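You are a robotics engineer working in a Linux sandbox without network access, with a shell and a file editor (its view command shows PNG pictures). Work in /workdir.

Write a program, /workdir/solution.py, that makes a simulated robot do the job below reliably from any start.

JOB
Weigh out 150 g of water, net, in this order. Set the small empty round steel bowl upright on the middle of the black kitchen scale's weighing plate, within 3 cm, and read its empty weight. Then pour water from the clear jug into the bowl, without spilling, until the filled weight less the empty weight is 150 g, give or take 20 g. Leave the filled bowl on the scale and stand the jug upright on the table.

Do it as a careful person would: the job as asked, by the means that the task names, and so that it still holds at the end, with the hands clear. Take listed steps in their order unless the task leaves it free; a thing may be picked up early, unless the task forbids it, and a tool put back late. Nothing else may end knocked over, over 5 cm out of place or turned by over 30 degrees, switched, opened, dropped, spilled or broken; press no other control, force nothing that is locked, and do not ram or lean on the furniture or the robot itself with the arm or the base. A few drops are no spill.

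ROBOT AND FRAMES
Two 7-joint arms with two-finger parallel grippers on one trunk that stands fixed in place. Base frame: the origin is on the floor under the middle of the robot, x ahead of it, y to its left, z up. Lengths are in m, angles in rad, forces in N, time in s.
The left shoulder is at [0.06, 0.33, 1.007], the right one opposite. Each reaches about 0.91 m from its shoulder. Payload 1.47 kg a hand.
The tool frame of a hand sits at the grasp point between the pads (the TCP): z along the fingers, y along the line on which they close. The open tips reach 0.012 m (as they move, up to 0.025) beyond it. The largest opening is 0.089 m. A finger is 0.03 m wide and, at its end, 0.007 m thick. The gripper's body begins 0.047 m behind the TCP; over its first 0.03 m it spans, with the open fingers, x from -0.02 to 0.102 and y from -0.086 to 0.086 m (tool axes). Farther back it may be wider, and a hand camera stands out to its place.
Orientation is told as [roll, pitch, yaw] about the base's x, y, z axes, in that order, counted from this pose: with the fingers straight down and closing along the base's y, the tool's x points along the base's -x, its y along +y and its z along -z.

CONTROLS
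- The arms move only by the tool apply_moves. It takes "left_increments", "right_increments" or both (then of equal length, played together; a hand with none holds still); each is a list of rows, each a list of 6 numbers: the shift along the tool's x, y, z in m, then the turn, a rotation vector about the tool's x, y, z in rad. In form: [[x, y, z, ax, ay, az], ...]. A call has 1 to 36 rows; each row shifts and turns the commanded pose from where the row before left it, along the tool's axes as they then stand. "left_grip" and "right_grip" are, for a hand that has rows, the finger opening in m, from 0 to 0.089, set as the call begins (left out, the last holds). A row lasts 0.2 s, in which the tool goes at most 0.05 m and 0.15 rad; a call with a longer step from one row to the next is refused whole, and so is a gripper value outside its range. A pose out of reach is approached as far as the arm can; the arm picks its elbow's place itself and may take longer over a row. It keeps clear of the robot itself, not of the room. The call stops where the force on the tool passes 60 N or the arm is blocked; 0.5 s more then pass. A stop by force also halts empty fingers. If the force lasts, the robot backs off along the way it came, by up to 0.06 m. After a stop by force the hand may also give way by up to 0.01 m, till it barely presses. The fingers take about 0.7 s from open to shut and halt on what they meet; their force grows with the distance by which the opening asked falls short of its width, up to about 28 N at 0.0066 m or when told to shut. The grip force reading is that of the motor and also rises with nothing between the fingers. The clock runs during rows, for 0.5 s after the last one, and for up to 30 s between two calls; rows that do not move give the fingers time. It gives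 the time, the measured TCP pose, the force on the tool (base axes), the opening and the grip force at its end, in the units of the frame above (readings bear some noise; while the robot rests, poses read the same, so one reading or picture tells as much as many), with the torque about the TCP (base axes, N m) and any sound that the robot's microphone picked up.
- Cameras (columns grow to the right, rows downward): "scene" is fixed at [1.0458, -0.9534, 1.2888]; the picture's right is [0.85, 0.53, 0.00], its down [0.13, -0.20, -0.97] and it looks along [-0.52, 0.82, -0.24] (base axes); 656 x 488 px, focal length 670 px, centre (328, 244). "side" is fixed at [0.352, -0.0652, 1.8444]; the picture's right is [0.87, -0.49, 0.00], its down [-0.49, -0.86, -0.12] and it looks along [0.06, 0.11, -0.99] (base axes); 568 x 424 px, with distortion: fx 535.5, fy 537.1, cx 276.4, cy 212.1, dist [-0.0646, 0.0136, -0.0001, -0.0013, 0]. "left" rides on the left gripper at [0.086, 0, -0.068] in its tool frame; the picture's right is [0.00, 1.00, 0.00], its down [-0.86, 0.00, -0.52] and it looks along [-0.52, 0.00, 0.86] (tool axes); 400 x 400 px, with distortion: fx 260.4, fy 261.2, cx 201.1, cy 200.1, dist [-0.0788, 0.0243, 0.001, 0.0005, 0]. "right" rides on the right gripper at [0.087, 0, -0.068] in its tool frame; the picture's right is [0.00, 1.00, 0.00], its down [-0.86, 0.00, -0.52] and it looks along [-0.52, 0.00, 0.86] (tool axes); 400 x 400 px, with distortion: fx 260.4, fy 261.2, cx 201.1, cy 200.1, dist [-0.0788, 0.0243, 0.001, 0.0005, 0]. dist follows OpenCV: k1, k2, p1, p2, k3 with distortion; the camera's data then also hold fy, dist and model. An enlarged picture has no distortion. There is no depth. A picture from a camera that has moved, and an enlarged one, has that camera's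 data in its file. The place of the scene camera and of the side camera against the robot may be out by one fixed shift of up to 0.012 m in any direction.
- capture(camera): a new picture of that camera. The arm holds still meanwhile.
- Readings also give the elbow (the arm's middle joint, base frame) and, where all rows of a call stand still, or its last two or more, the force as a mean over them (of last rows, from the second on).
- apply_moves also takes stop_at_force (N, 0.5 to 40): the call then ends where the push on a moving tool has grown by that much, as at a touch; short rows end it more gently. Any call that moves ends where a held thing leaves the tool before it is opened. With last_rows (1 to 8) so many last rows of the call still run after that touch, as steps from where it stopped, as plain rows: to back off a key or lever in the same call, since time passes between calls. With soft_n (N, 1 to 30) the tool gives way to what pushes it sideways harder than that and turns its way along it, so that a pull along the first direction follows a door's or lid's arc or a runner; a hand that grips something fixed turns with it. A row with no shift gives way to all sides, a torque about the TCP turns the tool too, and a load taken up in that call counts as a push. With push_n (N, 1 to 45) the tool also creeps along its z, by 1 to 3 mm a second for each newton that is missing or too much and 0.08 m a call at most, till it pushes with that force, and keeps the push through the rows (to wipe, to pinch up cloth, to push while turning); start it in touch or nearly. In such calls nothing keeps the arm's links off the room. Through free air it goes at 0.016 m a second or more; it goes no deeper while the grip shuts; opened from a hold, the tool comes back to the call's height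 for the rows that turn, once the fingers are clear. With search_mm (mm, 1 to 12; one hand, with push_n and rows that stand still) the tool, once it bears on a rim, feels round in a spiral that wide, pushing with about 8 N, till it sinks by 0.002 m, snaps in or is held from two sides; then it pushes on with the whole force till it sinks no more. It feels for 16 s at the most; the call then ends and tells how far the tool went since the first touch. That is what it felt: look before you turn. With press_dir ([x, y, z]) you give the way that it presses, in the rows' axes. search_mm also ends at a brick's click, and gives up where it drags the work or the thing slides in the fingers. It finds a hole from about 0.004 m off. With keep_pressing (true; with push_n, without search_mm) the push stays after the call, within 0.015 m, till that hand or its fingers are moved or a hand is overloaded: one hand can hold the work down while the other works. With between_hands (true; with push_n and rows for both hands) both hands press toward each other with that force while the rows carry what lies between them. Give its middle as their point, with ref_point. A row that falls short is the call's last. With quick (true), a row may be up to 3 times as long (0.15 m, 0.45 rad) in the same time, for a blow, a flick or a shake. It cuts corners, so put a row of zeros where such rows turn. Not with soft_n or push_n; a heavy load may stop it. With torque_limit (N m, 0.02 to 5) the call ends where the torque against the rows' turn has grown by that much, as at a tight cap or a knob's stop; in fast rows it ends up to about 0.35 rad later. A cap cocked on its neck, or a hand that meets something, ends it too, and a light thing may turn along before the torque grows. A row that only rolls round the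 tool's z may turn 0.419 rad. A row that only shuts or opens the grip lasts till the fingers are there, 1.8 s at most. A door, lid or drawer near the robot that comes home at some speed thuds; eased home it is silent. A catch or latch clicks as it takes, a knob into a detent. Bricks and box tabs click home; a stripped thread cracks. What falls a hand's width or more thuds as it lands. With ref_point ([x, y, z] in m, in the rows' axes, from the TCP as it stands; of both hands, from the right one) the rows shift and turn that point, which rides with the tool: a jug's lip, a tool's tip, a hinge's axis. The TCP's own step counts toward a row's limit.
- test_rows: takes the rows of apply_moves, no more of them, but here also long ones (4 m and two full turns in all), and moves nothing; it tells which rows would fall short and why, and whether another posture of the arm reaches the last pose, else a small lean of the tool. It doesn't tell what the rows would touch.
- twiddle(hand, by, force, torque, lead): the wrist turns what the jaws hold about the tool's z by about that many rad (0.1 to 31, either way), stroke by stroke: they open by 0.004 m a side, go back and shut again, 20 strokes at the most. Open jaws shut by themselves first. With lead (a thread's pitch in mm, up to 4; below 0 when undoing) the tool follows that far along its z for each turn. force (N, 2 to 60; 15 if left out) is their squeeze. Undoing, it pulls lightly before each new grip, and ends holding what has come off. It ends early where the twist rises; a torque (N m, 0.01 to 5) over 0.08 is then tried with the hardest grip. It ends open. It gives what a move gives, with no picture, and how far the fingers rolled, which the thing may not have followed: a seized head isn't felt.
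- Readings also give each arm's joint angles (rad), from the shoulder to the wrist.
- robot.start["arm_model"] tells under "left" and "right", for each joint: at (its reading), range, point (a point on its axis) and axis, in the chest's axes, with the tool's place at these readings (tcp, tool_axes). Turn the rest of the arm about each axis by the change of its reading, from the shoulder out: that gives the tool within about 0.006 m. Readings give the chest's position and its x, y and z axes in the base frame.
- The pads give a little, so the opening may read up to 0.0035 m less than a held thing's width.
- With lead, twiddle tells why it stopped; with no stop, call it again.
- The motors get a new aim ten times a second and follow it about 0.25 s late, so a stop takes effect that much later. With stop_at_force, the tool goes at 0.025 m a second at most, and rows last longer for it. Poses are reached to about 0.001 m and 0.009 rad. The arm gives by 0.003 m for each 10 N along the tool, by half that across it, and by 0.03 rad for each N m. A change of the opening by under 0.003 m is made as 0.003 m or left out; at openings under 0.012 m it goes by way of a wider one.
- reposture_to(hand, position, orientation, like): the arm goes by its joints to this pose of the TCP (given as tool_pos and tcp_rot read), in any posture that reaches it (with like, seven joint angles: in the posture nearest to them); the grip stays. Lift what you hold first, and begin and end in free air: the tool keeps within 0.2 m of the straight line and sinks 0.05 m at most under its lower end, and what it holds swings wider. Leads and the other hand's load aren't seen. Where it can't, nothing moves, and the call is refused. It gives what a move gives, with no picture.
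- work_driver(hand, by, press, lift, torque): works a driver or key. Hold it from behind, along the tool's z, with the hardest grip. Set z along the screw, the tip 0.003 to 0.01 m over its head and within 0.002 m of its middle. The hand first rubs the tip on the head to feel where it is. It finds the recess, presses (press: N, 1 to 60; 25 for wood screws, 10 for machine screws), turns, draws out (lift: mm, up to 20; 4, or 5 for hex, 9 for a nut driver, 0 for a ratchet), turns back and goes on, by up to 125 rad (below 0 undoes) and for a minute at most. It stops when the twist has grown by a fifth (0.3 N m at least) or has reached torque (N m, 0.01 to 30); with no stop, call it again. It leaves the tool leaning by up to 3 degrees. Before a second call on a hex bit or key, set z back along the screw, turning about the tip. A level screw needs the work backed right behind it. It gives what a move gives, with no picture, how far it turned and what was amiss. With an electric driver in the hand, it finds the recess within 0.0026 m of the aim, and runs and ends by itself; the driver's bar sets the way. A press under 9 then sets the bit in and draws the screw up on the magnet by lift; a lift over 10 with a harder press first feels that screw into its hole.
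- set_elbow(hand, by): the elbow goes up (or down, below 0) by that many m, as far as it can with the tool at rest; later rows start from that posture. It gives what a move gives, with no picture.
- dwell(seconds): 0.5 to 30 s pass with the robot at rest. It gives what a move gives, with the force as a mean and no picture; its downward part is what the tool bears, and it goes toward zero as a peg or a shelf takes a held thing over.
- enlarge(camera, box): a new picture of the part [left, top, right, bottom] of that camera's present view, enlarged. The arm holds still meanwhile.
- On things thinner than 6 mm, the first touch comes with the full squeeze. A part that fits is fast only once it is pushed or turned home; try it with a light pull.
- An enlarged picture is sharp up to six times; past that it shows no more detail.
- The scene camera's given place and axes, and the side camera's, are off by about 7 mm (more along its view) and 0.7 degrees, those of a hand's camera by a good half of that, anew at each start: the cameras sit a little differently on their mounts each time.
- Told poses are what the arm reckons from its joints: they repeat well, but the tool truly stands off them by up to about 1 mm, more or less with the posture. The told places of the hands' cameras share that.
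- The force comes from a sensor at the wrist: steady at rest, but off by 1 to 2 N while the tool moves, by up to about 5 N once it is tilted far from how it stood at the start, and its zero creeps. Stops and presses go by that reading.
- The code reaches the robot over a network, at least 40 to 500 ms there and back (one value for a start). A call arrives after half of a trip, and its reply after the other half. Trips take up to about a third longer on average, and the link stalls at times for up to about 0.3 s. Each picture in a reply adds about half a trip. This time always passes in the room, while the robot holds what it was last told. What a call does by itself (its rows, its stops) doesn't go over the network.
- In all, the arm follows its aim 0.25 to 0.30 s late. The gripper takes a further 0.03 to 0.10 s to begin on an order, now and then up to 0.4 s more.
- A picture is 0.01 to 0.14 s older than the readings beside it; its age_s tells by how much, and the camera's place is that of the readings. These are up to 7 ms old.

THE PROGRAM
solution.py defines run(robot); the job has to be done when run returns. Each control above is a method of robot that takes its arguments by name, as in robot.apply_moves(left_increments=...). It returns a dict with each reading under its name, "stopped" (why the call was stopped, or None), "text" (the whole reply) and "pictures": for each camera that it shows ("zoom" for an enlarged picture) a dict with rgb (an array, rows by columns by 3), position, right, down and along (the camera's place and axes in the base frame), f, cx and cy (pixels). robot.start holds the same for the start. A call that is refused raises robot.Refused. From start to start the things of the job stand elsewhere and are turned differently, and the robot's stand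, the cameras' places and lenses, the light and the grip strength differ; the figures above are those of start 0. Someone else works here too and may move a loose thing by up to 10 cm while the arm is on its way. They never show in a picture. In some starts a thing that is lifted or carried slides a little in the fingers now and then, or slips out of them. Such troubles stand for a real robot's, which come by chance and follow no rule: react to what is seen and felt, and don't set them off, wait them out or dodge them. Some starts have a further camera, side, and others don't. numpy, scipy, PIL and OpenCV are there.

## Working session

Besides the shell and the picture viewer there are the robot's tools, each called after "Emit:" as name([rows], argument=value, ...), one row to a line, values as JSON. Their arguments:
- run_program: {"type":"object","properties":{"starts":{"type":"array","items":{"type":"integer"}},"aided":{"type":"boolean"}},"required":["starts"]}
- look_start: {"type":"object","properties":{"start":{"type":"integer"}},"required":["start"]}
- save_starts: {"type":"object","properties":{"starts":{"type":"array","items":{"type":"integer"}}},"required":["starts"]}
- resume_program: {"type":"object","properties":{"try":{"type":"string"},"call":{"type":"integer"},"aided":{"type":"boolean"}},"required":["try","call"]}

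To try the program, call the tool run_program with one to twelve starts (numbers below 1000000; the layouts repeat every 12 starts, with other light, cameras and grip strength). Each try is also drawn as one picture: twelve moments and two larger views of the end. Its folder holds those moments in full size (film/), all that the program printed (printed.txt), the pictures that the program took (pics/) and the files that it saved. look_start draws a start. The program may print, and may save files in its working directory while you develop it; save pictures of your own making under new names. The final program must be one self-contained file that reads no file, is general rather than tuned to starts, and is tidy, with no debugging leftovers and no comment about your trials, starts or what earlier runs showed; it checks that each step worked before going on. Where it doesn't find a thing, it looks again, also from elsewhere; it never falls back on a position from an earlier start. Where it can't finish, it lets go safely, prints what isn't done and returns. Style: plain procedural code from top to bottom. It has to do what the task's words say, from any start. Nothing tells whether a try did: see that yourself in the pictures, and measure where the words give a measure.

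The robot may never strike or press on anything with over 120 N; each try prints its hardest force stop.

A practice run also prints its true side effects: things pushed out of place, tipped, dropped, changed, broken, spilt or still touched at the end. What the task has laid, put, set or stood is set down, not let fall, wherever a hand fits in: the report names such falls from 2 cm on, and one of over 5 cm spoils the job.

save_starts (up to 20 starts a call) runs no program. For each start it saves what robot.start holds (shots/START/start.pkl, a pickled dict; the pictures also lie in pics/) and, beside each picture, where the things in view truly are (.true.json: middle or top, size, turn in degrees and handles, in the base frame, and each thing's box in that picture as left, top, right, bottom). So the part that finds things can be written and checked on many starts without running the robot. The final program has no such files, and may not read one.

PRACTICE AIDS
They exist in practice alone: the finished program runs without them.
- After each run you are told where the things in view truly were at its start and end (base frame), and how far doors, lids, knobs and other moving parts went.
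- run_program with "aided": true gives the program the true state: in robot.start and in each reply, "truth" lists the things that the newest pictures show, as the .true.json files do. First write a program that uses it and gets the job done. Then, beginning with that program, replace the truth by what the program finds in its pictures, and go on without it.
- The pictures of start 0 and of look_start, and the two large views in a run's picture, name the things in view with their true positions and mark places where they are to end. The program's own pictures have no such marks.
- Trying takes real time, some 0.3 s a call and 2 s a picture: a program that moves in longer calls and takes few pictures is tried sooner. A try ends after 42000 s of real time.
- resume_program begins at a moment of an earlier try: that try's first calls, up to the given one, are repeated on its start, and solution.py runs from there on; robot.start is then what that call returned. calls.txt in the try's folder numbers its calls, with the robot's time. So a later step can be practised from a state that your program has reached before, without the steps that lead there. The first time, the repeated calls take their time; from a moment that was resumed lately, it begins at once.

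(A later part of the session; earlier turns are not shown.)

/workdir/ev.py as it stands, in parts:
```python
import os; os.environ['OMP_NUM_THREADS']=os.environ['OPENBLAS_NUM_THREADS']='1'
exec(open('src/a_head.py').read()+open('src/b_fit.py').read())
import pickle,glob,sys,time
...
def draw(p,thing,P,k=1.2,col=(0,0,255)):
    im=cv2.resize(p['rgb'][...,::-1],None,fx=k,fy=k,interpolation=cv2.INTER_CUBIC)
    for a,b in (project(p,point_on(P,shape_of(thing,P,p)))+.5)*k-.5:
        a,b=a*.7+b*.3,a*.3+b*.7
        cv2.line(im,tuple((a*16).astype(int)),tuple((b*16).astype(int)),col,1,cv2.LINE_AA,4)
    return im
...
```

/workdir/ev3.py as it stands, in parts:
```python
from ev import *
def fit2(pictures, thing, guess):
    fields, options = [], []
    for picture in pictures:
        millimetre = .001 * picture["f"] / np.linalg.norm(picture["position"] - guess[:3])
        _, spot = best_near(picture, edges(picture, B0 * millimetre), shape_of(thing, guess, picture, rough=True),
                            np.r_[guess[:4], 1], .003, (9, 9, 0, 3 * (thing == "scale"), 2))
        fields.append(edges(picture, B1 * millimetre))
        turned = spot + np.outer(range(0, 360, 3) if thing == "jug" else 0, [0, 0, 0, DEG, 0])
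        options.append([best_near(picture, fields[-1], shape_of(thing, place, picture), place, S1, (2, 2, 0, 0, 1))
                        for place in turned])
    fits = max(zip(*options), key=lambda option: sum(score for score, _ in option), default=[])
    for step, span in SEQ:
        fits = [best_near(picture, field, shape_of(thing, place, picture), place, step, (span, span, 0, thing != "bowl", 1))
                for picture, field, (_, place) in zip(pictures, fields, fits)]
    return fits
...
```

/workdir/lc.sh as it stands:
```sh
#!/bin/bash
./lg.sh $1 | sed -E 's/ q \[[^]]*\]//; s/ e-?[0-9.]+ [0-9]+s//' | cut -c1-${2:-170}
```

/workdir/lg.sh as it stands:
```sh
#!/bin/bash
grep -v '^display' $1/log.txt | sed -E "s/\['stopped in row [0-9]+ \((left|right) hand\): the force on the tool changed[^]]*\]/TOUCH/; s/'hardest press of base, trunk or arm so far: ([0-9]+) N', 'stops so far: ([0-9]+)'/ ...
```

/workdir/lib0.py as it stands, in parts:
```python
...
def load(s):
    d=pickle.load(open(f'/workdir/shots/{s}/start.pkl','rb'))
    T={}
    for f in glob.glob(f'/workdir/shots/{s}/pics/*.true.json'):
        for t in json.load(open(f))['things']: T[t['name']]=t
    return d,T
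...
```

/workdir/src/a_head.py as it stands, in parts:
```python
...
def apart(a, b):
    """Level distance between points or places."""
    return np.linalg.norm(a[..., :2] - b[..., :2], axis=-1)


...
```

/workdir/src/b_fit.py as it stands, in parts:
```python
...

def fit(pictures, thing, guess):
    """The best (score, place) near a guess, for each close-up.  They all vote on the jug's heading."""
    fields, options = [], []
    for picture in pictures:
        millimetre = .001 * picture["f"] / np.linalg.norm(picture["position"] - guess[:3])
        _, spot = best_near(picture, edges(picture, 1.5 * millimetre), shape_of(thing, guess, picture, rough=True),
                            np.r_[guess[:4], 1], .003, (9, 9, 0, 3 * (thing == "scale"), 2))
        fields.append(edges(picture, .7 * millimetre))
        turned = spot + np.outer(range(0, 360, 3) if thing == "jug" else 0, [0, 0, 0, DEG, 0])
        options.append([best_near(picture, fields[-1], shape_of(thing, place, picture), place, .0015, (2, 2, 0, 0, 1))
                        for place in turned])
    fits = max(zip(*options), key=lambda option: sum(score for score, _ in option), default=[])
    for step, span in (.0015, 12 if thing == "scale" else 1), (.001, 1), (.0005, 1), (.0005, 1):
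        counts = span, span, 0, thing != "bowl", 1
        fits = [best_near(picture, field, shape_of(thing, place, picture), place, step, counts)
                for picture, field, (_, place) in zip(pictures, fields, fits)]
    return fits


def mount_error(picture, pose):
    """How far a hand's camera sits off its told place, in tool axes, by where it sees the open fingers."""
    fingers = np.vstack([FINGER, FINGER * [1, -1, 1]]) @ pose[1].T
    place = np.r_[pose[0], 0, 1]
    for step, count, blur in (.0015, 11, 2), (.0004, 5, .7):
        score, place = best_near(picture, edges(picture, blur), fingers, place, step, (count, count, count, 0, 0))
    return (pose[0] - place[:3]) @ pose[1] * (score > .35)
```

Emit:
run_program(starts=[51,52,53,54,55,56,57,46,47,60,61,62], aided=true)

```text
start 51: the program ran to its end; ended at 301 s after 162 calls; force stops 0; side effects: none; picture: runs/018_start51/film.png
truly, at the start (base frame, m): steel bowl middle [0.581, -0.273, 0.857], turned -166.0 degrees; portion scale pan top [0.701, 0.043, 0.834], turned -6.0 degrees; drinking water jug middle [0.476, 0.057, 0.889], turned 34.0 degrees
truly, at the end (base frame, m): steel bowl middle [0.702, 0.034, 0.875], turned -168.0 degrees; portion scale pan top [0.701, 0.043, 0.834], turned -6.0 degrees; drinking water jug middle [0.502, -0.12, 0.889], turned -174.0 degrees
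truly, parts that move: portion scale tare button slides from 0 (shut) to 2 (open) mm: -0 at the start, -0 to -0 on the way, -0 at the end
The empty bowl weighs 212 g.
Done: the filled bowl weighs 356 g, 144 g net, and the jug stands on the table.
real 7424 s, elbow 0.39 {'reposture_to': 410, 'capture': 18, 'enlarge': 1012, 'apply_moves': 5722, 'dwell': 157} []

start 52: the program ran to its end; ended at 255 s after 167 calls; force stops 0; side effects: none; picture: runs/018_start52/film.png
truly, at the start (base frame, m): steel bowl middle [0.463, -0.089, 0.858], turned -96.0 degrees; portion scale pan top [0.634, 0.154, 0.836], turned -2.0 degrees; drinking water jug middle [0.395, 0.211, 0.89], turned 170.0 degrees; portion scale middle [0.633, 0.136, 0.827], turned -2.0 degrees
truly, at the end (base frame, m): steel bowl middle [0.638, 0.15, 0.876], turned -95.0 degrees; portion scale pan top [0.634, 0.154, 0.836], turned -2.0 degrees; drinking water jug middle [0.445, -0.058, 0.89], turned -179.0 degrees
truly, parts that move: portion scale tare button slides from 0 (shut) to 2 (open) mm: -0 at the start, -0 to -0 on the way, -0 at the end
The empty bowl weighs 212 g.
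Done: the filled bowl weighs 360 g, 148 g net, and the jug stands on the table.
real 6877 s, elbow 0.43 {'reposture_to': 478, 'capture': 16, 'enlarge': 818, 'apply_moves': 5317, 'dwell': 156} []

start 53: the program ran to its end; ended at 235 s after 174 calls; force stops 0; side effects: none; picture: runs/018_start53/film.png
truly, at the start (base frame, m): steel bowl middle [0.541, -0.253, 0.859], turned 85.0 degrees; portion scale pan top [0.679, 0.041, 0.837], turned -3.0 degrees; drinking water jug middle [0.469, -0.031, 0.891], turned -134.0 degrees
truly, at the end (base frame, m): steel bowl middle [0.689, 0.034, 0.877], turned 84.0 degrees; portion scale pan top [0.679, 0.041, 0.837], turned -3.0 degrees; drinking water jug middle [0.486, -0.123, 0.891], turned -175.0 degrees
truly, parts that move: portion scale tare button slides from 0 (shut) to 2 (open) mm: -0 at the start, -0 to -0 on the way, -0 at the end
The empty bowl weighs 212 g.
Done: the filled bowl weighs 365 g, 153 g net, and the jug stands on the table.
real 7001 s, elbow 0.38 {'reposture_to': 588, 'capture': 13, 'enlarge': 586, 'apply_moves': 5556, 'dwell': 142} []

start 54: the program ran to its end; ended at 315 s after 166 calls; force stops 0; side effects: none; picture: runs/018_start54/film.png
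truly, at the start (base frame, m): steel bowl middle [0.561, -0.164, 0.856], turned -122.0 degrees; portion scale pan top [0.641, 0.247, 0.834], turned 5.0 degrees; drinking water jug middle [0.422, 0.285, 0.888], turned 3.0 degrees; portion scale middle [0.642, 0.23, 0.825], turned 5.0 degrees
truly, at the end (base frame, m): steel bowl middle [0.642, 0.243, 0.874], turned -93.0 degrees; portion scale pan top [0.641, 0.247, 0.834], turned 5.0 degrees; drinking water jug middle [0.443, -0.06, 0.888], turned -177.0 degrees
truly, parts that move: portion scale tare button slides from 0 (shut) to 2 (open) mm: -0 at the start, -0 to -0 on the way, -0 at the end
The empty bowl weighs 212 g.
Done: the filled bowl weighs 362 g, 150 g net, and the jug stands on the table.
real 7510 s, elbow 0.42 {'reposture_to': 327, 'capture': 20, 'enlarge': 1038, 'apply_moves': 5877, 'dwell': 158} []

start 55: the program ran to its end; ended at 247 s after 166 calls; force stops 0; side effects: none; picture: runs/018_start55/film.png
truly, at the start (base frame, m): steel bowl middle [0.624, -0.151, 0.861], turned -1.0 degrees; portion scale pan top [0.64, 0.084, 0.839], turned -4.0 degrees; drinking water jug middle [0.41, 0.205, 0.893], turned -9.0 degrees
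truly, at the end (base frame, m): steel bowl middle [0.635, 0.081, 0.879], turned 0.0 degrees; portion scale pan top [0.64, 0.084, 0.839], turned -4.0 degrees; drinking water jug middle [0.436, -0.083, 0.893], turned -176.0 degrees
truly, parts that move: portion scale tare button slides from 0 (shut) to 2 (open) mm: -0 at the start, -0 to -0 on the way, -0 at the end
The empty bowl weighs 212 g.
Done: the filled bowl weighs 361 g, 149 g net, and the jug stands on the table.
real 6783 s, elbow 0.38 {'reposture_to': 486, 'capture': 15, 'enlarge': 727, 'apply_moves': 5298, 'dwell': 146} []

start 56: the program ran to its end; ended at 231 s after 169 calls; force stops 0; side effects: none; picture: runs/018_start56/film.png
truly, at the start (base frame, m): steel bowl middle [0.522, -0.128, 0.853], turned -17.0 degrees; portion scale pan top [0.648, 0.18, 0.83], turned 5.0 degrees; drinking water jug middle [0.478, 0.139, 0.885], turned -82.0 degrees
truly, at the end (base frame, m): steel bowl middle [0.647, 0.178, 0.871], turned 15.0 degrees; portion scale pan top [0.648, 0.18, 0.83], turned 5.0 degrees; drinking water jug middle [0.462, -0.058, 0.885], turned 172.0 degrees
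truly, parts that move: portion scale tare button slides from 0 (shut) to 2 (open) mm: -0 at the start, -0 to -0 on the way, -0 at the end
The empty bowl weighs 212 g.
Done: the filled bowl weighs 362 g, 150 g net, and the jug stands on the table.
real 6684 s, elbow 0.42 {'reposture_to': 491, 'capture': 14, 'enlarge': 514, 'apply_moves': 5412, 'dwell': 154} []

start 57: the program ran to its end; ended at 293 s after 164 calls; force stops 0; side effects: none; picture: runs/018_start57/film.png
truly, at the start (base frame, m): steel bowl middle [0.411, -0.21, 0.859], turned 111.0 degrees; portion scale pan top [0.59, 0.041, 0.836], turned -5.0 degrees; drinking water jug middle [0.372, 0.039, 0.891], turned -14.0 degrees
truly, at the end (base frame, m): steel bowl middle [0.587, 0.037, 0.877], turned 113.0 degrees; portion scale pan top [0.59, 0.041, 0.836], turned -5.0 degrees; drinking water jug middle [0.392, -0.125, 0.891], turned -175.0 degrees
truly, parts that move: portion scale tare button slides from 0 (shut) to 2 (open) mm: -0 at the start, -0 to -0 on the way, -0 at the end
The empty bowl weighs 212 g.
Done: the filled bowl weighs 361 g, 149 g net, and the jug stands on the table.
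real 7410 s, elbow 0.38 {'reposture_to': 386, 'capture': 18, 'enlarge': 1047, 'apply_moves': 5682, 'dwell': 165} []

start 46: the program ran to its end; ended at 222 s after 162 calls; force stops 0; side effects: none; picture: runs/018_start46/film.png
truly, at the start (base frame, m): steel bowl middle [0.526, -0.224, 0.854], turned -162.0 degrees; portion scale pan top [0.663, 0.13, 0.831], turned -4.0 degrees; drinking water jug middle [0.396, 0.218, 0.886], turned 170.0 degrees; portion scale middle [0.661, 0.113, 0.822], turned -4.0 degrees
truly, at the end (base frame, m): steel bowl middle [0.656, 0.13, 0.872], turned -158.0 degrees; portion scale pan top [0.663, 0.13, 0.831], turned -4.0 degrees; drinking water jug middle [0.455, -0.05, 0.886], turned 174.0 degrees
truly, parts that move: portion scale tare button slides from 0 (shut) to 2 (open) mm: -0 at the start, -0 to -0 on the way, -0 at the end
The empty bowl weighs 212 g.
Done: the filled bowl weighs 359 g, 147 g net, and the jug stands on the table.
real 6189 s, elbow 0.39 {'reposture_to': 449, 'capture': 14, 'enlarge': 500, 'apply_moves': 4988, 'dwell': 136} []

start 47: the program ran to its end; ended at 277 s after 166 calls; force stops 0; side effects: none; picture: runs/018_start47/film.png
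truly, at the start (base frame, m): steel bowl middle [0.649, -0.062, 0.863], turned -119.0 degrees; portion scale pan top [0.643, 0.272, 0.84], turned 6.0 degrees; drinking water jug middle [0.476, 0.151, 0.895], turned 101.0 degrees; portion scale middle [0.645, 0.254, 0.831], turned 6.0 degrees
truly, at the end (base frame, m): steel bowl middle [0.639, 0.262, 0.881], turned -57.0 degrees; portion scale pan top [0.643, 0.272, 0.84], turned 6.0 degrees; drinking water jug middle [0.469, -0.065, 0.895], turned -175.0 degrees
truly, parts that move: portion scale tare button slides from 0 (shut) to 2 (open) mm: -0 at the start, -0 to -0 on the way, -0 at the end
The empty bowl weighs 212 g.
Done: the filled bowl weighs 358 g, 146 g net, and the jug stands on the table.
real 7279 s, elbow 0.40 {'reposture_to': 469, 'capture': 17, 'enlarge': 969, 'apply_moves': 5553, 'dwell': 167} []

start 60: the program ran to its end; ended at 247 s after 166 calls; force stops 0; side effects: none; picture: runs/018_start60/film.png
truly, at the start (base frame, m): steel bowl middle [0.562, -0.163, 0.864], turned -88.0 degrees; portion scale pan top [0.582, 0.127, 0.842], turned 5.0 degrees; drinking water jug middle [0.375, 0.116, 0.896], turned -13.0 degrees
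truly, at the end (base frame, m): steel bowl middle [0.588, 0.126, 0.882], turned -58.0 degrees; portion scale pan top [0.582, 0.127, 0.842], turned 5.0 degrees; drinking water jug middle [0.393, -0.06, 0.896], turned -175.0 degrees; portion scale middle [0.583, 0.109, 0.833], turned 5.0 degrees
truly, parts that move: portion scale tare button slides from 0 (shut) to 2 (open) mm: -0 at the start, -0 to -0 on the way, -0 at the end
The empty bowl weighs 212 g.
Done: the filled bowl weighs 359 g, 147 g net, and the jug stands on the table.
real 6940 s, elbow 0.39 {'reposture_to': 430, 'capture': 16, 'enlarge': 756, 'apply_moves': 5490, 'dwell': 155} []

start 61: the program ran to its end; ended at 252 s after 166 calls; force stops 0; side effects: none; picture: runs/018_start61/film.png
truly, at the start (base frame, m): steel bowl middle [0.637, -0.142, 0.853], turned -90.0 degrees; portion scale pan top [0.681, 0.15, 0.83], turned -3.0 degrees; drinking water jug middle [0.407, 0.041, 0.885], turned -69.0 degrees
truly, at the end (base frame, m): steel bowl middle [0.675, 0.152, 0.871], turned -85.0 degrees; portion scale pan top [0.681, 0.15, 0.83], turned -3.0 degrees; drinking water jug middle [0.483, -0.063, 0.885], turned -176.0 degrees
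truly, parts that move: portion scale tare button slides from 0 (shut) to 2 (open) mm: -0 at the start, -0 to -0 on the way, -0 at the end
The empty bowl weighs 212 g.
Done: the filled bowl weighs 361 g, 149 g net, and the jug stands on the table.
real 7185 s, elbow 0.39 {'reposture_to': 392, 'capture': 16, 'enlarge': 794, 'apply_moves': 5718, 'dwell': 160} []

start 62: the program ran to its end; ended at 220 s after 165 calls; force stops 0; side effects: none; picture: runs/018_start62/film.png
truly, at the start (base frame, m): steel bowl middle [0.429, -0.095, 0.863], turned -164.0 degrees; portion scale pan top [0.629, 0.156, 0.841], turned 5.0 degrees; drinking water jug middle [0.445, 0.123, 0.895], turned 99.0 degrees
truly, at the end (base frame, m): steel bowl middle [0.634, 0.15, 0.881], turned -134.0 degrees; portion scale pan top [0.629, 0.156, 0.841], turned 5.0 degrees; drinking water jug middle [0.443, -0.059, 0.895], turned 178.0 degrees
truly, parts that move: portion scale tare button slides from 0 (shut) to 2 (open) mm: -0 at the start, -0 to -0 on the way, -0 at the end
The empty bowl weighs 212 g.
Done: the filled bowl weighs 359 g, 147 g net, and the jug stands on the table.
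real 5980 s, elbow 0.38 {'reposture_to': 420, 'capture': 14, 'enlarge': 463, 'apply_moves': 4840, 'dwell': 133} []
```

```bash
cd /workdir
for d in runs/018*; do echo "$d: $(grep '^first' $d/log.txt | cut -c12-16) | $(grep ^POUR $d/log.txt | awk '{printf "%s:%s ", $2,$3}')"; done
echo; grep -h 'leant\|hardest\|out of reach\|REFUSED\|heard\|left the tool\|stops so far' runs/018*/log.txt | cut -c1-220 | head -20
echo; for d in runs/018*; do grep ^display $d/log.txt | awk '{print $3}' | sort -n | sed -n '1p;$p' | tr '\n' ' '; done; echo
python3 - <<'E'
import glob,re,numpy as np
for f in sorted(glob.glob('runs/018*/log.txt')):
    m=[];lo=[];nx=[]
    for l in open(f):
        if l.startswith('display'):
            a=eval(l[l.index('['):]); m+=[b-c for c,b in a[:3]]; lo+=[b for c,b in a[:3]]; nx+=[b for c,b in a[3:]]
    print(f[9:16],len(m)//3,'min margin %.2f'%min(m),'min digit %.2f'%min(lo),'max blank %.2f'%max(nx,default=0))
E
```

```text
runs/018_start46: 55.6 | 45.6:0 48.1:0 50.6:0 53.1:0 55.6:13 58.1:51 59.3:71 60.5:86 61.5:100 62.2:118 62.6:131 63.0:143 
runs/018_start47: 53.19 | 43.2:0 45.7:0 48.2:0 50.7:0 53.2:0 55.7:0 58.2:39 59.6:62 60.9:77 62.1:98 62.7:113 63.2:127 63.6:140 
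runs/018_start51: 54.4 | 44.4:0 46.9:0 49.4:0 51.9:0 54.4:2 56.9:32 58.7:53 60.2:69 61.5:95 62.1:110 62.6:123 63.0:138 
runs/018_start52: 52.6 | 42.6:0 45.1:0 47.6:0 50.1:0 52.6:0 55.1:4 57.6:44 58.9:69 60.0:76 61.4:101 61.9:119 62.3:133 62.7:143 
runs/018_start53: 53.8 | 43.8:0 46.3:0 48.8:0 51.3:0 53.8:0 56.3:12 58.8:42 60.4:71 61.4:82 62.5:102 63.1:116 63.5:129 63.9:140 64.3:151 
runs/018_start54: 53.2 | 43.2:0 45.7:0 48.2:0 50.7:0 53.2:0 55.7:1 58.2:35 59.8:60 61.1:67 62.6:88 63.5:112 63.9:126 64.3:143 
runs/018_start55: 54.40 | 44.4:0 46.9:0 49.4:0 51.9:0 54.4:0 56.9:34 58.5:52 60.1:70 61.4:83 62.5:105 62.9:123 63.3:137 63.7:145 
runs/018_start56: 52.59 | 42.6:0 45.1:0 47.6:0 50.1:0 52.6:0 55.1:1 57.6:37 59.1:58 60.6:71 61.9:92 62.6:110 63.1:125 63.5:138 63.9:146 
runs/018_start57: 54.40 | 44.4:0 46.9:0 49.4:0 51.9:0 54.4:0 56.9:14 59.3:53 60.5:67 61.9:82 62.9:104 63.4:126 63.8:139 64.2:146 
runs/018_start60: 55.0 | 45.0:0 47.5:0 50.0:0 52.5:0 55.0:2 57.5:42 58.9:61 60.3:69 61.7:89 62.5:108 63.0:120 63.4:133 63.8:143 
runs/018_start61: 56.80 | 46.8:0 49.3:0 51.8:0 54.3:0 56.8:23 58.9:51 60.3:68 61.6:82 62.7:102 63.2:117 63.6:126 64.0:136 64.4:145 
runs/018_start62: 55.0 | 45.0:0 47.5:0 50.0:0 52.5:0 55.0:7 57.5:45 58.8:62 60.3:78 61.4:98 62.0:120 62.4:133 62.8:142 


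1.80 1.85 1.81 1.85 1.82 1.87 1.80 1.86 1.81 1.84 1.80 1.85 1.80 1.85 1.82 1.86 1.79 1.85 1.84 1.87 1.80 1.84 1.81 1.84 
start46 18 min margin 0.15 min digit 0.90 max blank 0.44
start47 19 min margin 0.15 min digit 0.90 max blank 0.35
start51 18 min margin 0.14 min digit 0.90 max blank 0.40
start52 19 min margin 0.14 min digit 0.89 max blank 0.44
start53 20 min margin 0.13 min digit 0.90 max blank 0.42
start54 19 min margin 0.14 min digit 0.90 max blank 0.43
start55 19 min margin 0.14 min digit 0.89 max blank 0.50
start56 20 min margin 0.14 min digit 0.91 max blank 0.44
start57 19 min margin 0.13 min digit 0.88 max blank 0.44
start60 19 min margin 0.12 min digit 0.89 max blank 0.44
start61 19 min margin 0.15 min digit 0.89 max blank 0.42
start62 18 min margin 0.17 min digit 0.90 max blank 0.43
```

View /workdir/runs/018_start51/film.png

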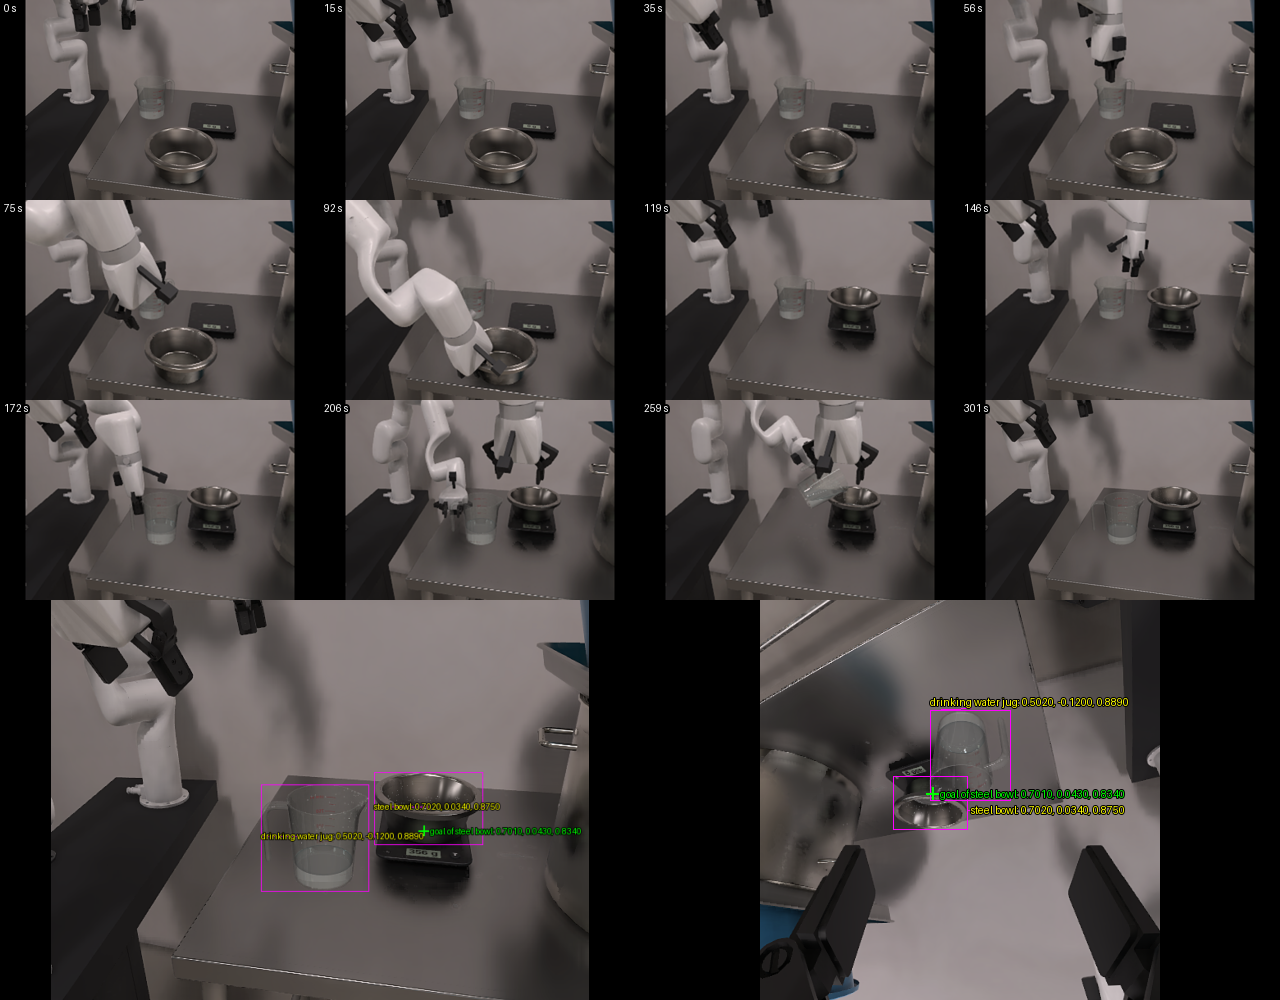

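```bash
cd /workdir && for d in runs/018*; do echo "== $d"; ./lc.sh $d 220 | sed -n '/^first/,$p' | grep -o '<bowl[^>]*>' | head -3;  ./lc.sh $d 220 | sed -n '/^plan jug/,$p' | grep -o '< jug[^>]*>' | awk '{printf "%s/%s/%s ", $5,$7,$9}' | tr -d '>' | sed 's/\.0\//\//g'; echo; ./lc.sh $d | tail -3 | cut -d' ' -f3,5- ; done
```

```text
== runs/018_start46
.813/168/0 .813/169/0 .827/169/0 .815/169/4 .813/-175/4 .812/-175/4 .813/177/1 .813/177/0 .84/177/2 .838/-149/17 .86/-149/47 .86/-153/50 .862/-152/53 .863/-153/55 .864/-154/58 .866/-155/60 .867/-154/61 .868/-154/63 .869/-155/63 .871/-154/64 .871/-155/65 .861/-152/50 .839/-152/17 .842/175/4 .811/175/3 .813/174/0 
bowl l .43 [-1,-2] y0 s1.00 | r .49 [0,7] y0 s1.02 | s .37 [4,1] y0 s1.01
jug l .46 [2,-1] y2 s1.00 | r .55 [2,2] y-1 s1.01 | s .44 [4,0] y-0 s1.01
scale l .31 [-4,-4] y1 s0.96 | r .63 [-2,8] y-0 s1.01 | s .46 [1,-1] y-0 s1.00
== runs/018_start47
.822/102/0 .837/102/0 .836/102/1 .837/100/0 .822/100/1 .822/-175/1 .822/-175/0 .822/-175/0 .849/-175/3 .846/-137/17 .867/-136/45 .867/-136/47 .869/-136/50 .868/-136/52 .871/-136/54 .871/-136/57 .874/-136/59 .875/-136/60 .876/-136/62 .878/-136/63 .878/-136/63 .879/-136/64 .88/-136/64 .868/-136/50 .848/-136/17 .852/-175/2 .822/-175/1 .822/-175/0 
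bowl l .49 [0,-3] y0 s1.00 | r .51 [3,8] y0 s1.01 | s .40 [0,3] y0 s1.02
jug l .42 [4,-3] y1 s1.00 | r .53 [4,6] y-2 s1.00 | s .33 [5,-19] y2 s1.00
scale l .37 [-4,-4] y1 s0.99 | r .54 [1,6] y1 s1.01 | s .68 [2,-4] y1 s1.02
== runs/018_start51
.816/34/0 .83/33/0 .83/109/0 .831/109/0 .831/-175/0 .816/-175/0 .845/-175/2 .842/-156/17 .863/-155/46 .864/-155/49 .865/-155/51 .865/-155/54 .867/-155/56 .869/-156/59 .871/-155/60 .873/-155/62 .873/-155/63 .875/-156/64 .875/-154/65 .864/-155/50 .843/-155/16 .846/-174/3 .815/-174/2 .816/-174/0 
bowl l .50 [0,-1] y0 s1.00 | r .42 [-3,-3] y0 s0.99 | s .57 [6,0] y0 s1.04
jug l .46 [4,-3] y1 s1.00 | r .48 [2,0] y-2 s1.00 | s .55 [-2,-7] y-1 s1.04
scale l .35 [1,-3] y-1 s0.99 | r .57 [-5,-3] y1 s1.00 | s .71 [7,-1] y0 s1.03
== runs/018_start52
.818/171/0 .83/171/1 .832/171/0 .83/-175/1 .832/-175/0 .818/-175/0 .844/-175/3 .843/-148/17 .865/-149/45 .864/-149/47 .864/-149/50 .867/-152/52 .867/-152/55 .869/-152/57 .871/-153/60 .872/-153/61 .873/-153/62 .873/-154/63 .874/-154/64 .875/-154/65 .865/-152/50 .84/-151/18 .842/-179/6 .815/-178/5 .818/-179/0 
bowl l .40 [21,-7] y0 s0.96 | r .50 [3,9] y0 s1.02 | s .39 [8,-8] y0 s1.02
jug l .42 [7,-2] y1 s1.01 | r .57 [2,3] y-1 s1.02 | s .47 [11,-8] y-1 s1.02
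scale l .33 [8,-1] y0 s1.00 | r .60 [0,8] y1 s1.00 | s .55 [9,-9] y-0 s1.02
== runs/018_start53
.819/-135/0 .819/-134/0 .831/-134/1 .833/-134/0 .833/-133/0 .832/-154/1 .833/-175/0 .819/-175/0 .819/-175/0 .846/-174/3 .844/-154/17 .865/-154/45 .864/-154/48 .865/-155/50 .866/-153/53 .867/-154/55 .869/-154/58 .871/-154/60 .872/-154/62 .873/-153/63 .874/-154/63 .875/-154/64 .876/-154/65 .864/-153/50 .844/-154/17 .85/-175/2 .819/-175/0 
jug l .33 [6,-1] y1 s1.00 | r .50 [-5,-1] y-0 s1.00 | s .44 [3,-5] y1 s1.04
scale l .40 [7,0] y-0 s1.00 | r .55 [-12,-2] y1 s0.98 | s .69 [2,1] y1 s1.03
scale l .37 [7,0] y-0 s1.00 | r .55 [-12,-2] y1 s0.99 | s .68 [2,1] y1 s1.03
== runs/018_start54
.816/4/0 .831/3/0 .83/3/0 .82/3/4 .813/-175/4 .816/-177/0 .816/-177/0 .816/-177/0 .846/-177/2 .838/-138/17 .864/-139/45 .863/-139/47 .863/-139/50 .865/-138/52 .866/-138/54 .867/-139/57 .867/-139/56 .87/-139/58 .871/-139/60 .872/-139/61 .874/-139/63 .874/-140/64 .876/-140/65 .864/-138/50 .842/-139/16 .845/-177/2 .816/-177/0 
bowl l .52 [1,0] y0 s1.00 | r .52 [9,1] y0 s1.00 | s .43 [8,0] y0 s1.03
jug l .45 [3,1] y1 s1.00 | r .52 [8,1] y-2 s1.00 | s .42 [2,-12] y1 s1.04
scale l .40 [-1,3] y-0 s1.02 | r .56 [7,1] y-0 s1.02 | s .64 [6,6] y1 s1.04
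== runs/018_start55
.821/-9/0 .821/-9/0 .833/-9/0 .835/-92/0 .834/-92/1 .82/-175/5 .823/-175/1 .821/-174/0 .821/-174/0 .849/-175/2 .845/-155/17 .867/-155/46 .868/-155/49 .867/-155/51 .87/-155/54 .87/-155/56 .873/-155/59 .874/-156/60 .876/-155/62 .877/-155/63 .879/-155/64 .879/-156/65 .869/-155/51 .846/-154/17 .85/-177/3 .819/-177/3 .821/-176/0 
bowl l .49 [-1,-2] y0 s1.00 | r .50 [4,7] y0 s1.01 | s .52 [-1,1] y0 s1.00
jug l .41 [2,-3] y1 s1.00 | r .52 [2,6] y-2 s1.00 | s .49 [0,-3] y0 s1.00
scale l .32 [-5,-1] y1 s0.99 | r .62 [1,7] y-0 s1.01 | s .67 [1,-1] y-0 s0.99
== runs/018_start56
.812/-82/0 .825/-82/0 .826/-82/0 .816/-128/3 .814/-175/4 .811/-175/3 .812/-178/0 .812/-178/0 .842/-177/3 .837/-143/17 .86/-142/44 .858/-142/47 .859/-142/49 .86/-142/52 .861/-141/54 .863/-142/57 .864/-141/59 .867/-141/60 .867/-141/62 .869/-141/63 .87/-141/64 .87/-140/65 .86/-142/50 .837/-143/17 .841/-177/6 .81/-176/5 .812/172/0 
bowl l .50 [6,1] y0 s1.00 | r .50 [9,8] y0 s1.02 | s .42 [2,1] y0 s0.99
jug l .45 [2,2] y-0 s1.00 | r .56 [7,1] y-1 s1.01 | s .32 [5,5] y0 s0.99
scale l .37 [0,2] y0 s1.00 | r .54 [8,8] y0 s1.02 | s .70 [4,0] y0 s0.99
== runs/018_start57
.818/-13/0 .83/-14/1 .833/-13/0 .831/-175/0 .831/-175/1 .833/-175/0 .818/-175/0 .818/-175/0 .848/-176/2 .841/-160/17 .865/-160/46 .864/-160/49 .865/-160/51 .866/-160/54 .868/-160/56 .87/-160/58 .872/-160/60 .873/-159/61 .874/-160/62 .876/-159/63 .876/-161/64 .877/-159/64 .877/-159/64 .865/-159/50 .843/-160/16 .849/-176/2 .818/-176/0 
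bowl l .52 [1,-1] y0 s1.00 | r .37 [21,25] y0 s0.94 | s .36 [1,4] y0 s1.00
jug l .29 [3,-2] y-1 s1.00 | r .45 [6,3] y-1 s1.00 | s .35 [4,1] y-0 s1.01
scale l .26 [1,-6] y-2 s0.96 | r .54 [6,6] y0 s1.00 | s .53 [7,3] y-1 s1.02
== runs/018_start60
.824/-13/0 .837/-13/1 .838/-13/0 .824/-13/0 .823/-13/1 .824/-175/0 .824/-174/0 .853/-176/3 .847/-152/17 .87/-153/47 .871/-153/49 .871/-153/52 .873/-153/54 .875/-154/57 .877/-154/59 .878/-154/60 .879/-153/62 .882/-154/63 .882/-153/64 .882/-154/64 .883/-154/64 .872/-153/49 .848/-152/17 .857/-175/2 .824/-175/0 
bowl l .51 [9,0] y0 s1.00 | r .40 [-2,1] y0 s1.00 | s .49 [4,-1] y0 s0.98
jug l .47 [6,1] y0 s1.00 | r .37 [0,3] y-1 s1.00 | s .42 [10,2] y-1 s0.99
scale l .35 [4,1] y1 s1.00 | r .58 [-4,1] y0 s1.00 | s .65 [6,-3] y-0 s0.98
== runs/018_start61
.812/-67/0 .826/-67/0 .826/-122/0 .826/-175/1 .827/-175/0 .812/-175/0 .812/-175/0 .84/-175/2 .836/-147/17 .86/-146/49 .861/-146/51 .862/-146/53 .863/-146/56 .866/-146/58 .868/-146/60 .868/-146/61 .87/-147/62 .871/-146/63 .872/-146/64 .871/-147/64 .873/-147/65 .861/-146/50 .836/-146/16 .842/-176/2 .812/-175/0 
bowl l .51 [2,1] y0 s1.01 | r .50 [5,2] y0 s1.00 | s .53 [6,10] y0 s1.03
jug l .38 [3,1] y0 s1.01 | r .62 [6,3] y-1 s1.00 | s .54 [1,-4] y-0 s1.02
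scale l .32 [-1,-6] y1 s0.94 | r .59 [3,3] y0 s1.02 | s .67 [4,6] y1 s1.03
== runs/018_start62
.823/99/0 .834/98/1 .837/98/0 .836/98/0 .837/98/0 .837/-175/0 .823/-175/0 .847/-176/4 .846/-148/17 .869/-148/47 .868/-148/50 .868/-148/52 .87/-149/55 .872/-149/57 .873/-149/60 .875/-148/61 .876/-149/63 .877/-149/63 .878/-149/64 .878/-149/64 .878/-149/65 .868/-149/50 .845/-148/18 .851/-176/3 .821/-176/2 .823/178/0 
bowl l .49 [9,-2] y0 s1.00 | r .46 [3,-3] y0 s1.00 | s .44 [11,-1] y0 s1.03
jug l .37 [4,-2] y2 s1.00 | r .49 [4,-4] y-2 s1.01 | s .42 [2,-6] y2 s1.04
scale l .34 [7,-2] y-0 s1.00 | r .54 [2,-3] y0 s1.00 | s .66 [10,-3] y-0 s1.03
```

```bash
cd /workdir && cat > ev4.py <<'E'
from ev import *
src=open('src/b_fit.py').read(); src=src[src.index('def fit('):src.index('def mount_error')]
exec(src.replace('def fit(','def fit2(').replace('12 if thing == "scale" else 1','1 if thing == "jug" else 18'))
exec(src.replace('def fit(','def fit3(').replace('.003, (9, 9, 0, 3 * (thing == "scale"), 2)','.002, (14, 14, 0, 4 * (thing == "scale"), 3)'))
F=sorted(glob.glob('runs/01[78]*/look_*_bowl.pkl'))[int(sys.argv[1])::2]
tt=np.zeros(3); n=0
for f in F:
    th,g,P,_,T=pickle.load(open(f,'rb'))
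    if apart(g,T)>.02 or T[2]<.828: continue
    R=[]; n+=1
    for i,fn in enumerate((fit,fit2,fit3)):
        t=time.time(); R.append(fn(P.values(),th,g)); tt[i]+=time.time()-t
    for k,c in enumerate(P):
        e=[(round(float(r[k][0]),2),round(apart(r[k][1],T)*1000)) for r in R]
        if max(x[1] for x in e)>14: print(f[5:-9],c,e,flush=True)
print(n,tt/n)
E
(python3 ev4.py 0 > /tmp/l.txt &  python3 ev4.py 1 > /tmp/r.txt; wait); cat /tmp/l.txt /tmp/r.txt; ./lc.sh runs/017_start39 | grep -v '^[lrLR] .*[0-9] $' | sed -n '18,60p' | cut -c1-150
```

```text
017_start40/look_13 scene [(0.47, 16), (0.47, 16), (0.47, 16)]
34 [0.34612386 0.91629669 0.86894637]
018_start52/look_17 left [(0.4, 22), (0.4, 22), (0.4, 22)]
018_start57/look_17 right [(0.37, 33), (0.37, 33), (0.36, 7)]
018_start61/look_10 scene [(0.56, 16), (0.56, 16), (0.56, 16)]
018_start62/look_10 scene [(0.45, 15), (0.45, 15), (0.45, 15)]
49 [0.40560997 1.07470049 1.04482506]
r 73.8 [.527,-.336,.9] F [.0,.2,-2.1] gap .0104 <bowl [.58,-.277,.896] foot .852 yaw -168.0 tilt 2>
r 76.9 [.632,-.095,.9] F [-.1,.0,-1.9] gap .0108 <bowl [.684,-.036,.896] foot .853 yaw -168.0 tilt 2>
r 78.8 [.647,-.021,.902] F [-.2,.2,-1.9] gap .0108 <bowl [.7,.038,.898] foot .854 yaw -168.0 tilt 2>
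look 9 scale [.7,.042] l .28 [14,1] y0 s0.95 | r .60 [0,0] y1 s1.00 | s .56 [5,-3] y-1 s1.02
r 84.6 [.647,-.021,.881] F [-.4,.1,-1.1] gap .0104 TOUCH <bowl [.699,.038,.876] foot .833 yaw -168.0 tilt 1>
r 86.0 [.647,-.021,.881] F [-.2,.2,.0] gap .058 <bowl [.699,.039,.875] foot .834 yaw -167.0 tilt 0>
look 10 bowl [.7,.042] l .56 [3,-2] y0 s0.98 | r .52 [0,4] y0 s1.00 | s .54 [4,-1] y0 s1.00
look 11 jug [.463,.049] l .48 [-3,-1] y-1 s1.01 | r .51 [-1,4] y0 s0.99 | s .50 [-5,5] y-2 s1.02
look 12 scale [.7,.042] l .25 [-10,1] y3 s0.99 | r .63 [-1,4] y0 s1.01 | s .61 [6,-7] y-1 s1.03
bowl off .005852349955359849
plan jug left 1 .26 [[.46,.05,213.0],[.46,.05,213.0],[.47,-.1,289.0],[.51,-.12,289.0],[.51,-.12,365.0]]
look 13 jug [.463,.049] l .37 [-2,-2] y1 s1.00 | r .51 [-1,6] y0 s1.00 | s .53 [-4,1] y-2 s1.02
look 14 bowl [.702,.037] l .55 [-2,0] y0 s1.00 | r .51 [1,5] y0 s1.01 | s .55 [4,-5] y0 s1.00
look 15 jug [.463,.049] l .48 [-4,-1] y-1 s1.01 | r .51 [-1,5] y0 s0.99 | s .50 [-6,3] y-2 s1.02
look 16 scale [.7,.042] l .25 [-7,-1] y1 s0.99 | r .63 [-1,5] y1 s1.01 | s .61 [4,-7] y-1 s1.02
plan jug left 1 .32 [[.46,.05,213.0],[.46,.05,213.0],[.47,-.1,289.0],[.51,-.12,289.0],[.51,-.12,365.0]]
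look 17 jug [.462,.049] l .36 [-3,0] y-0 s1.00 | r .51 [-1,6] y0 s1.00 | s .51 [-5,-1] y-2 s1.02
look 18 bowl [.697,.039] l .54 [-3,0] y0 s1.00 | r .52 [1,5] y0 s1.01 | s .54 [2,-5] y0 s1.00
look 19 jug [.462,.049] l .49 [-4,-1] y-1 s1.01 | r .51 [-1,6] y-0 s1.00 | s .49 [-7,2] y-2 s1.02
look 20 scale [.7,.042] l .25 [1,-2] y-2 s0.98 | r .63 [-1,5] y1 s1.01 | s .61 [3,-6] y-1 s1.03
plan jug left 1 .32 [[.46,.05,213.0],[.46,.05,213.0],[.47,-.1,289.0],[.51,-.12,289.0],[.51,-.12,365.0]]
look 21 jug [.462,.049] l .37 [-1,-2] y-2 s1.00 | r .51 [-1,6] y0 s1.00 | s .52 [-6,1] y-2 s1.02
look 22 bowl [.696,.039] l .55 [3,-3] y0 s0.98 | r .53 [1,5] y0 s1.01 | s .54 [2,-4] y0 s1.02
look 23 jug [.462,.049] l .49 [-4,-1] y-1 s1.01 | r .51 [-3,5] y-1 s1.00 | s .50 [-5,2] y-3 s1.02
look 24 scale [.7,.042] l .24 [-10,1] y4 s0.99 | r .64 [-1,5] y0 s1.01 | s .61 [5,-7] y-1 s1.03
plan jug left 1 .26 [[.46,.05,213.0],[.46,.05,213.0],[.47,-.1,289.0],[.51,-.12,289.0],[.51,-.12,365.0]]
look 25 jug [.462,.049] l .38 [-2,-1] y-3 s0.99 | r .50 [-1,6] y0 s1.00 | s .52 [-5,0] y-1 s1.02
l 168.5 [.519,.083,.94] F [.9,.8,-.3] gap .032 < jug [.47,.054,.889] foot .816 yaw 33.0 tilt 0>
l 169.5 [.519,.083,.94] F [.2,1.1,1.2] gap .0212 < jug [.469,.052,.889] foot .816 yaw 31.0 tilt 0>
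l 170.8 [.52,.084,.954] F [.3,.5,-5.1] gap .0212 < jug [.47,.052,.903] foot .83 yaw 31.0 tilt 0>
l 172.2 [.52,.084,.954] F [-.1,.5,-5.0] gap .0212 < jug [.47,.052,.904] foot .83 yaw 31.0 tilt 1>
l 176.3 [.443,-.03,.953] F [.0,.5,-5.3] gap .0212 < jug [.461,-.086,.903] foot .829 yaw 109.0 tilt 0>
l 178.2 [.487,-.051,.955] F [.1,.6,-5.1] gap .0212 < jug [.506,-.107,.904] foot .831 yaw 109.0 tilt 1>
l 181.4 [.438,-.125,.954] F [.6,.5,-5.5] gap .0212 < jug [.496,-.12,.903] foot .83 yaw -175.0 tilt 0>
l 184.0 [.439,-.125,.94] F [.3,.1,-3.9] gap .0212 TOUCH < jug [.497,-.12,.889] foot .816 yaw -175.0 tilt 0>
look 26 jug [.51,-.119] l .64 [3,0] y-1 s0.99 | r .56 [1,2] y-1 s1.01 | s .56 [-5,-1] y-2 s1.02
look 27 jug [.513,-.119] l .18 [24,-20] y-2 s0.99 | r .51 [1,2] y-1 s1.01 | s .51 [-3,-1] y-1 s1.02
l 208.9 [.42,-.123,.92] F [-.4,.1,1.4] gap .0341 < jug [.499,-.124,.889] foot .816 yaw -175.0 tilt 0>
look 28 bowl [.702,.036] r .49 [-1,1] y0 s1.00 | s .53 [3,-6] y0 s1.00
l 216.3 [.42,-.123,.92] F [-.5,.2,.8] gap .0104 < jug [.501,-.124,.889] foot .816 yaw -175.0 tilt 0>
l 218.2 [.42,-.124,.954] F [-.5,-.3,-4.1] gap .0108 < jug [.499,-.124,.92] foot .843 yaw -175.0 tilt 3>
first drop 54.4
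l 222.9 [.456,-.077,.989] F [.4,-.5,-4.7] gap .0108 < jug [.52,-.054,.935] foot .84 yaw -154.0 tilt 17>
```

```bash
cd /workdir && python3 - <<'E'
from ev import *
ims=[]
for f,c in [('runs/018_start52/look_17_bowl.pkl','left'),('runs/018_start57/look_17_bowl.pkl','right')]:
    th,g,P,F,T=pickle.load(open(f,'rb')); k=list(P).index(c)
    ims.append(np.hstack([cv2.resize(x,(450,450)) for x in (P[c]['rgb'][...,::-1],draw(P[c],th,F[k][1]),draw(P[c],th,T,col=(0,255,0)))]))
cv2.imwrite('/tmp/m2.png',np.vstack(ims))
E
```

```text
(no output)
```

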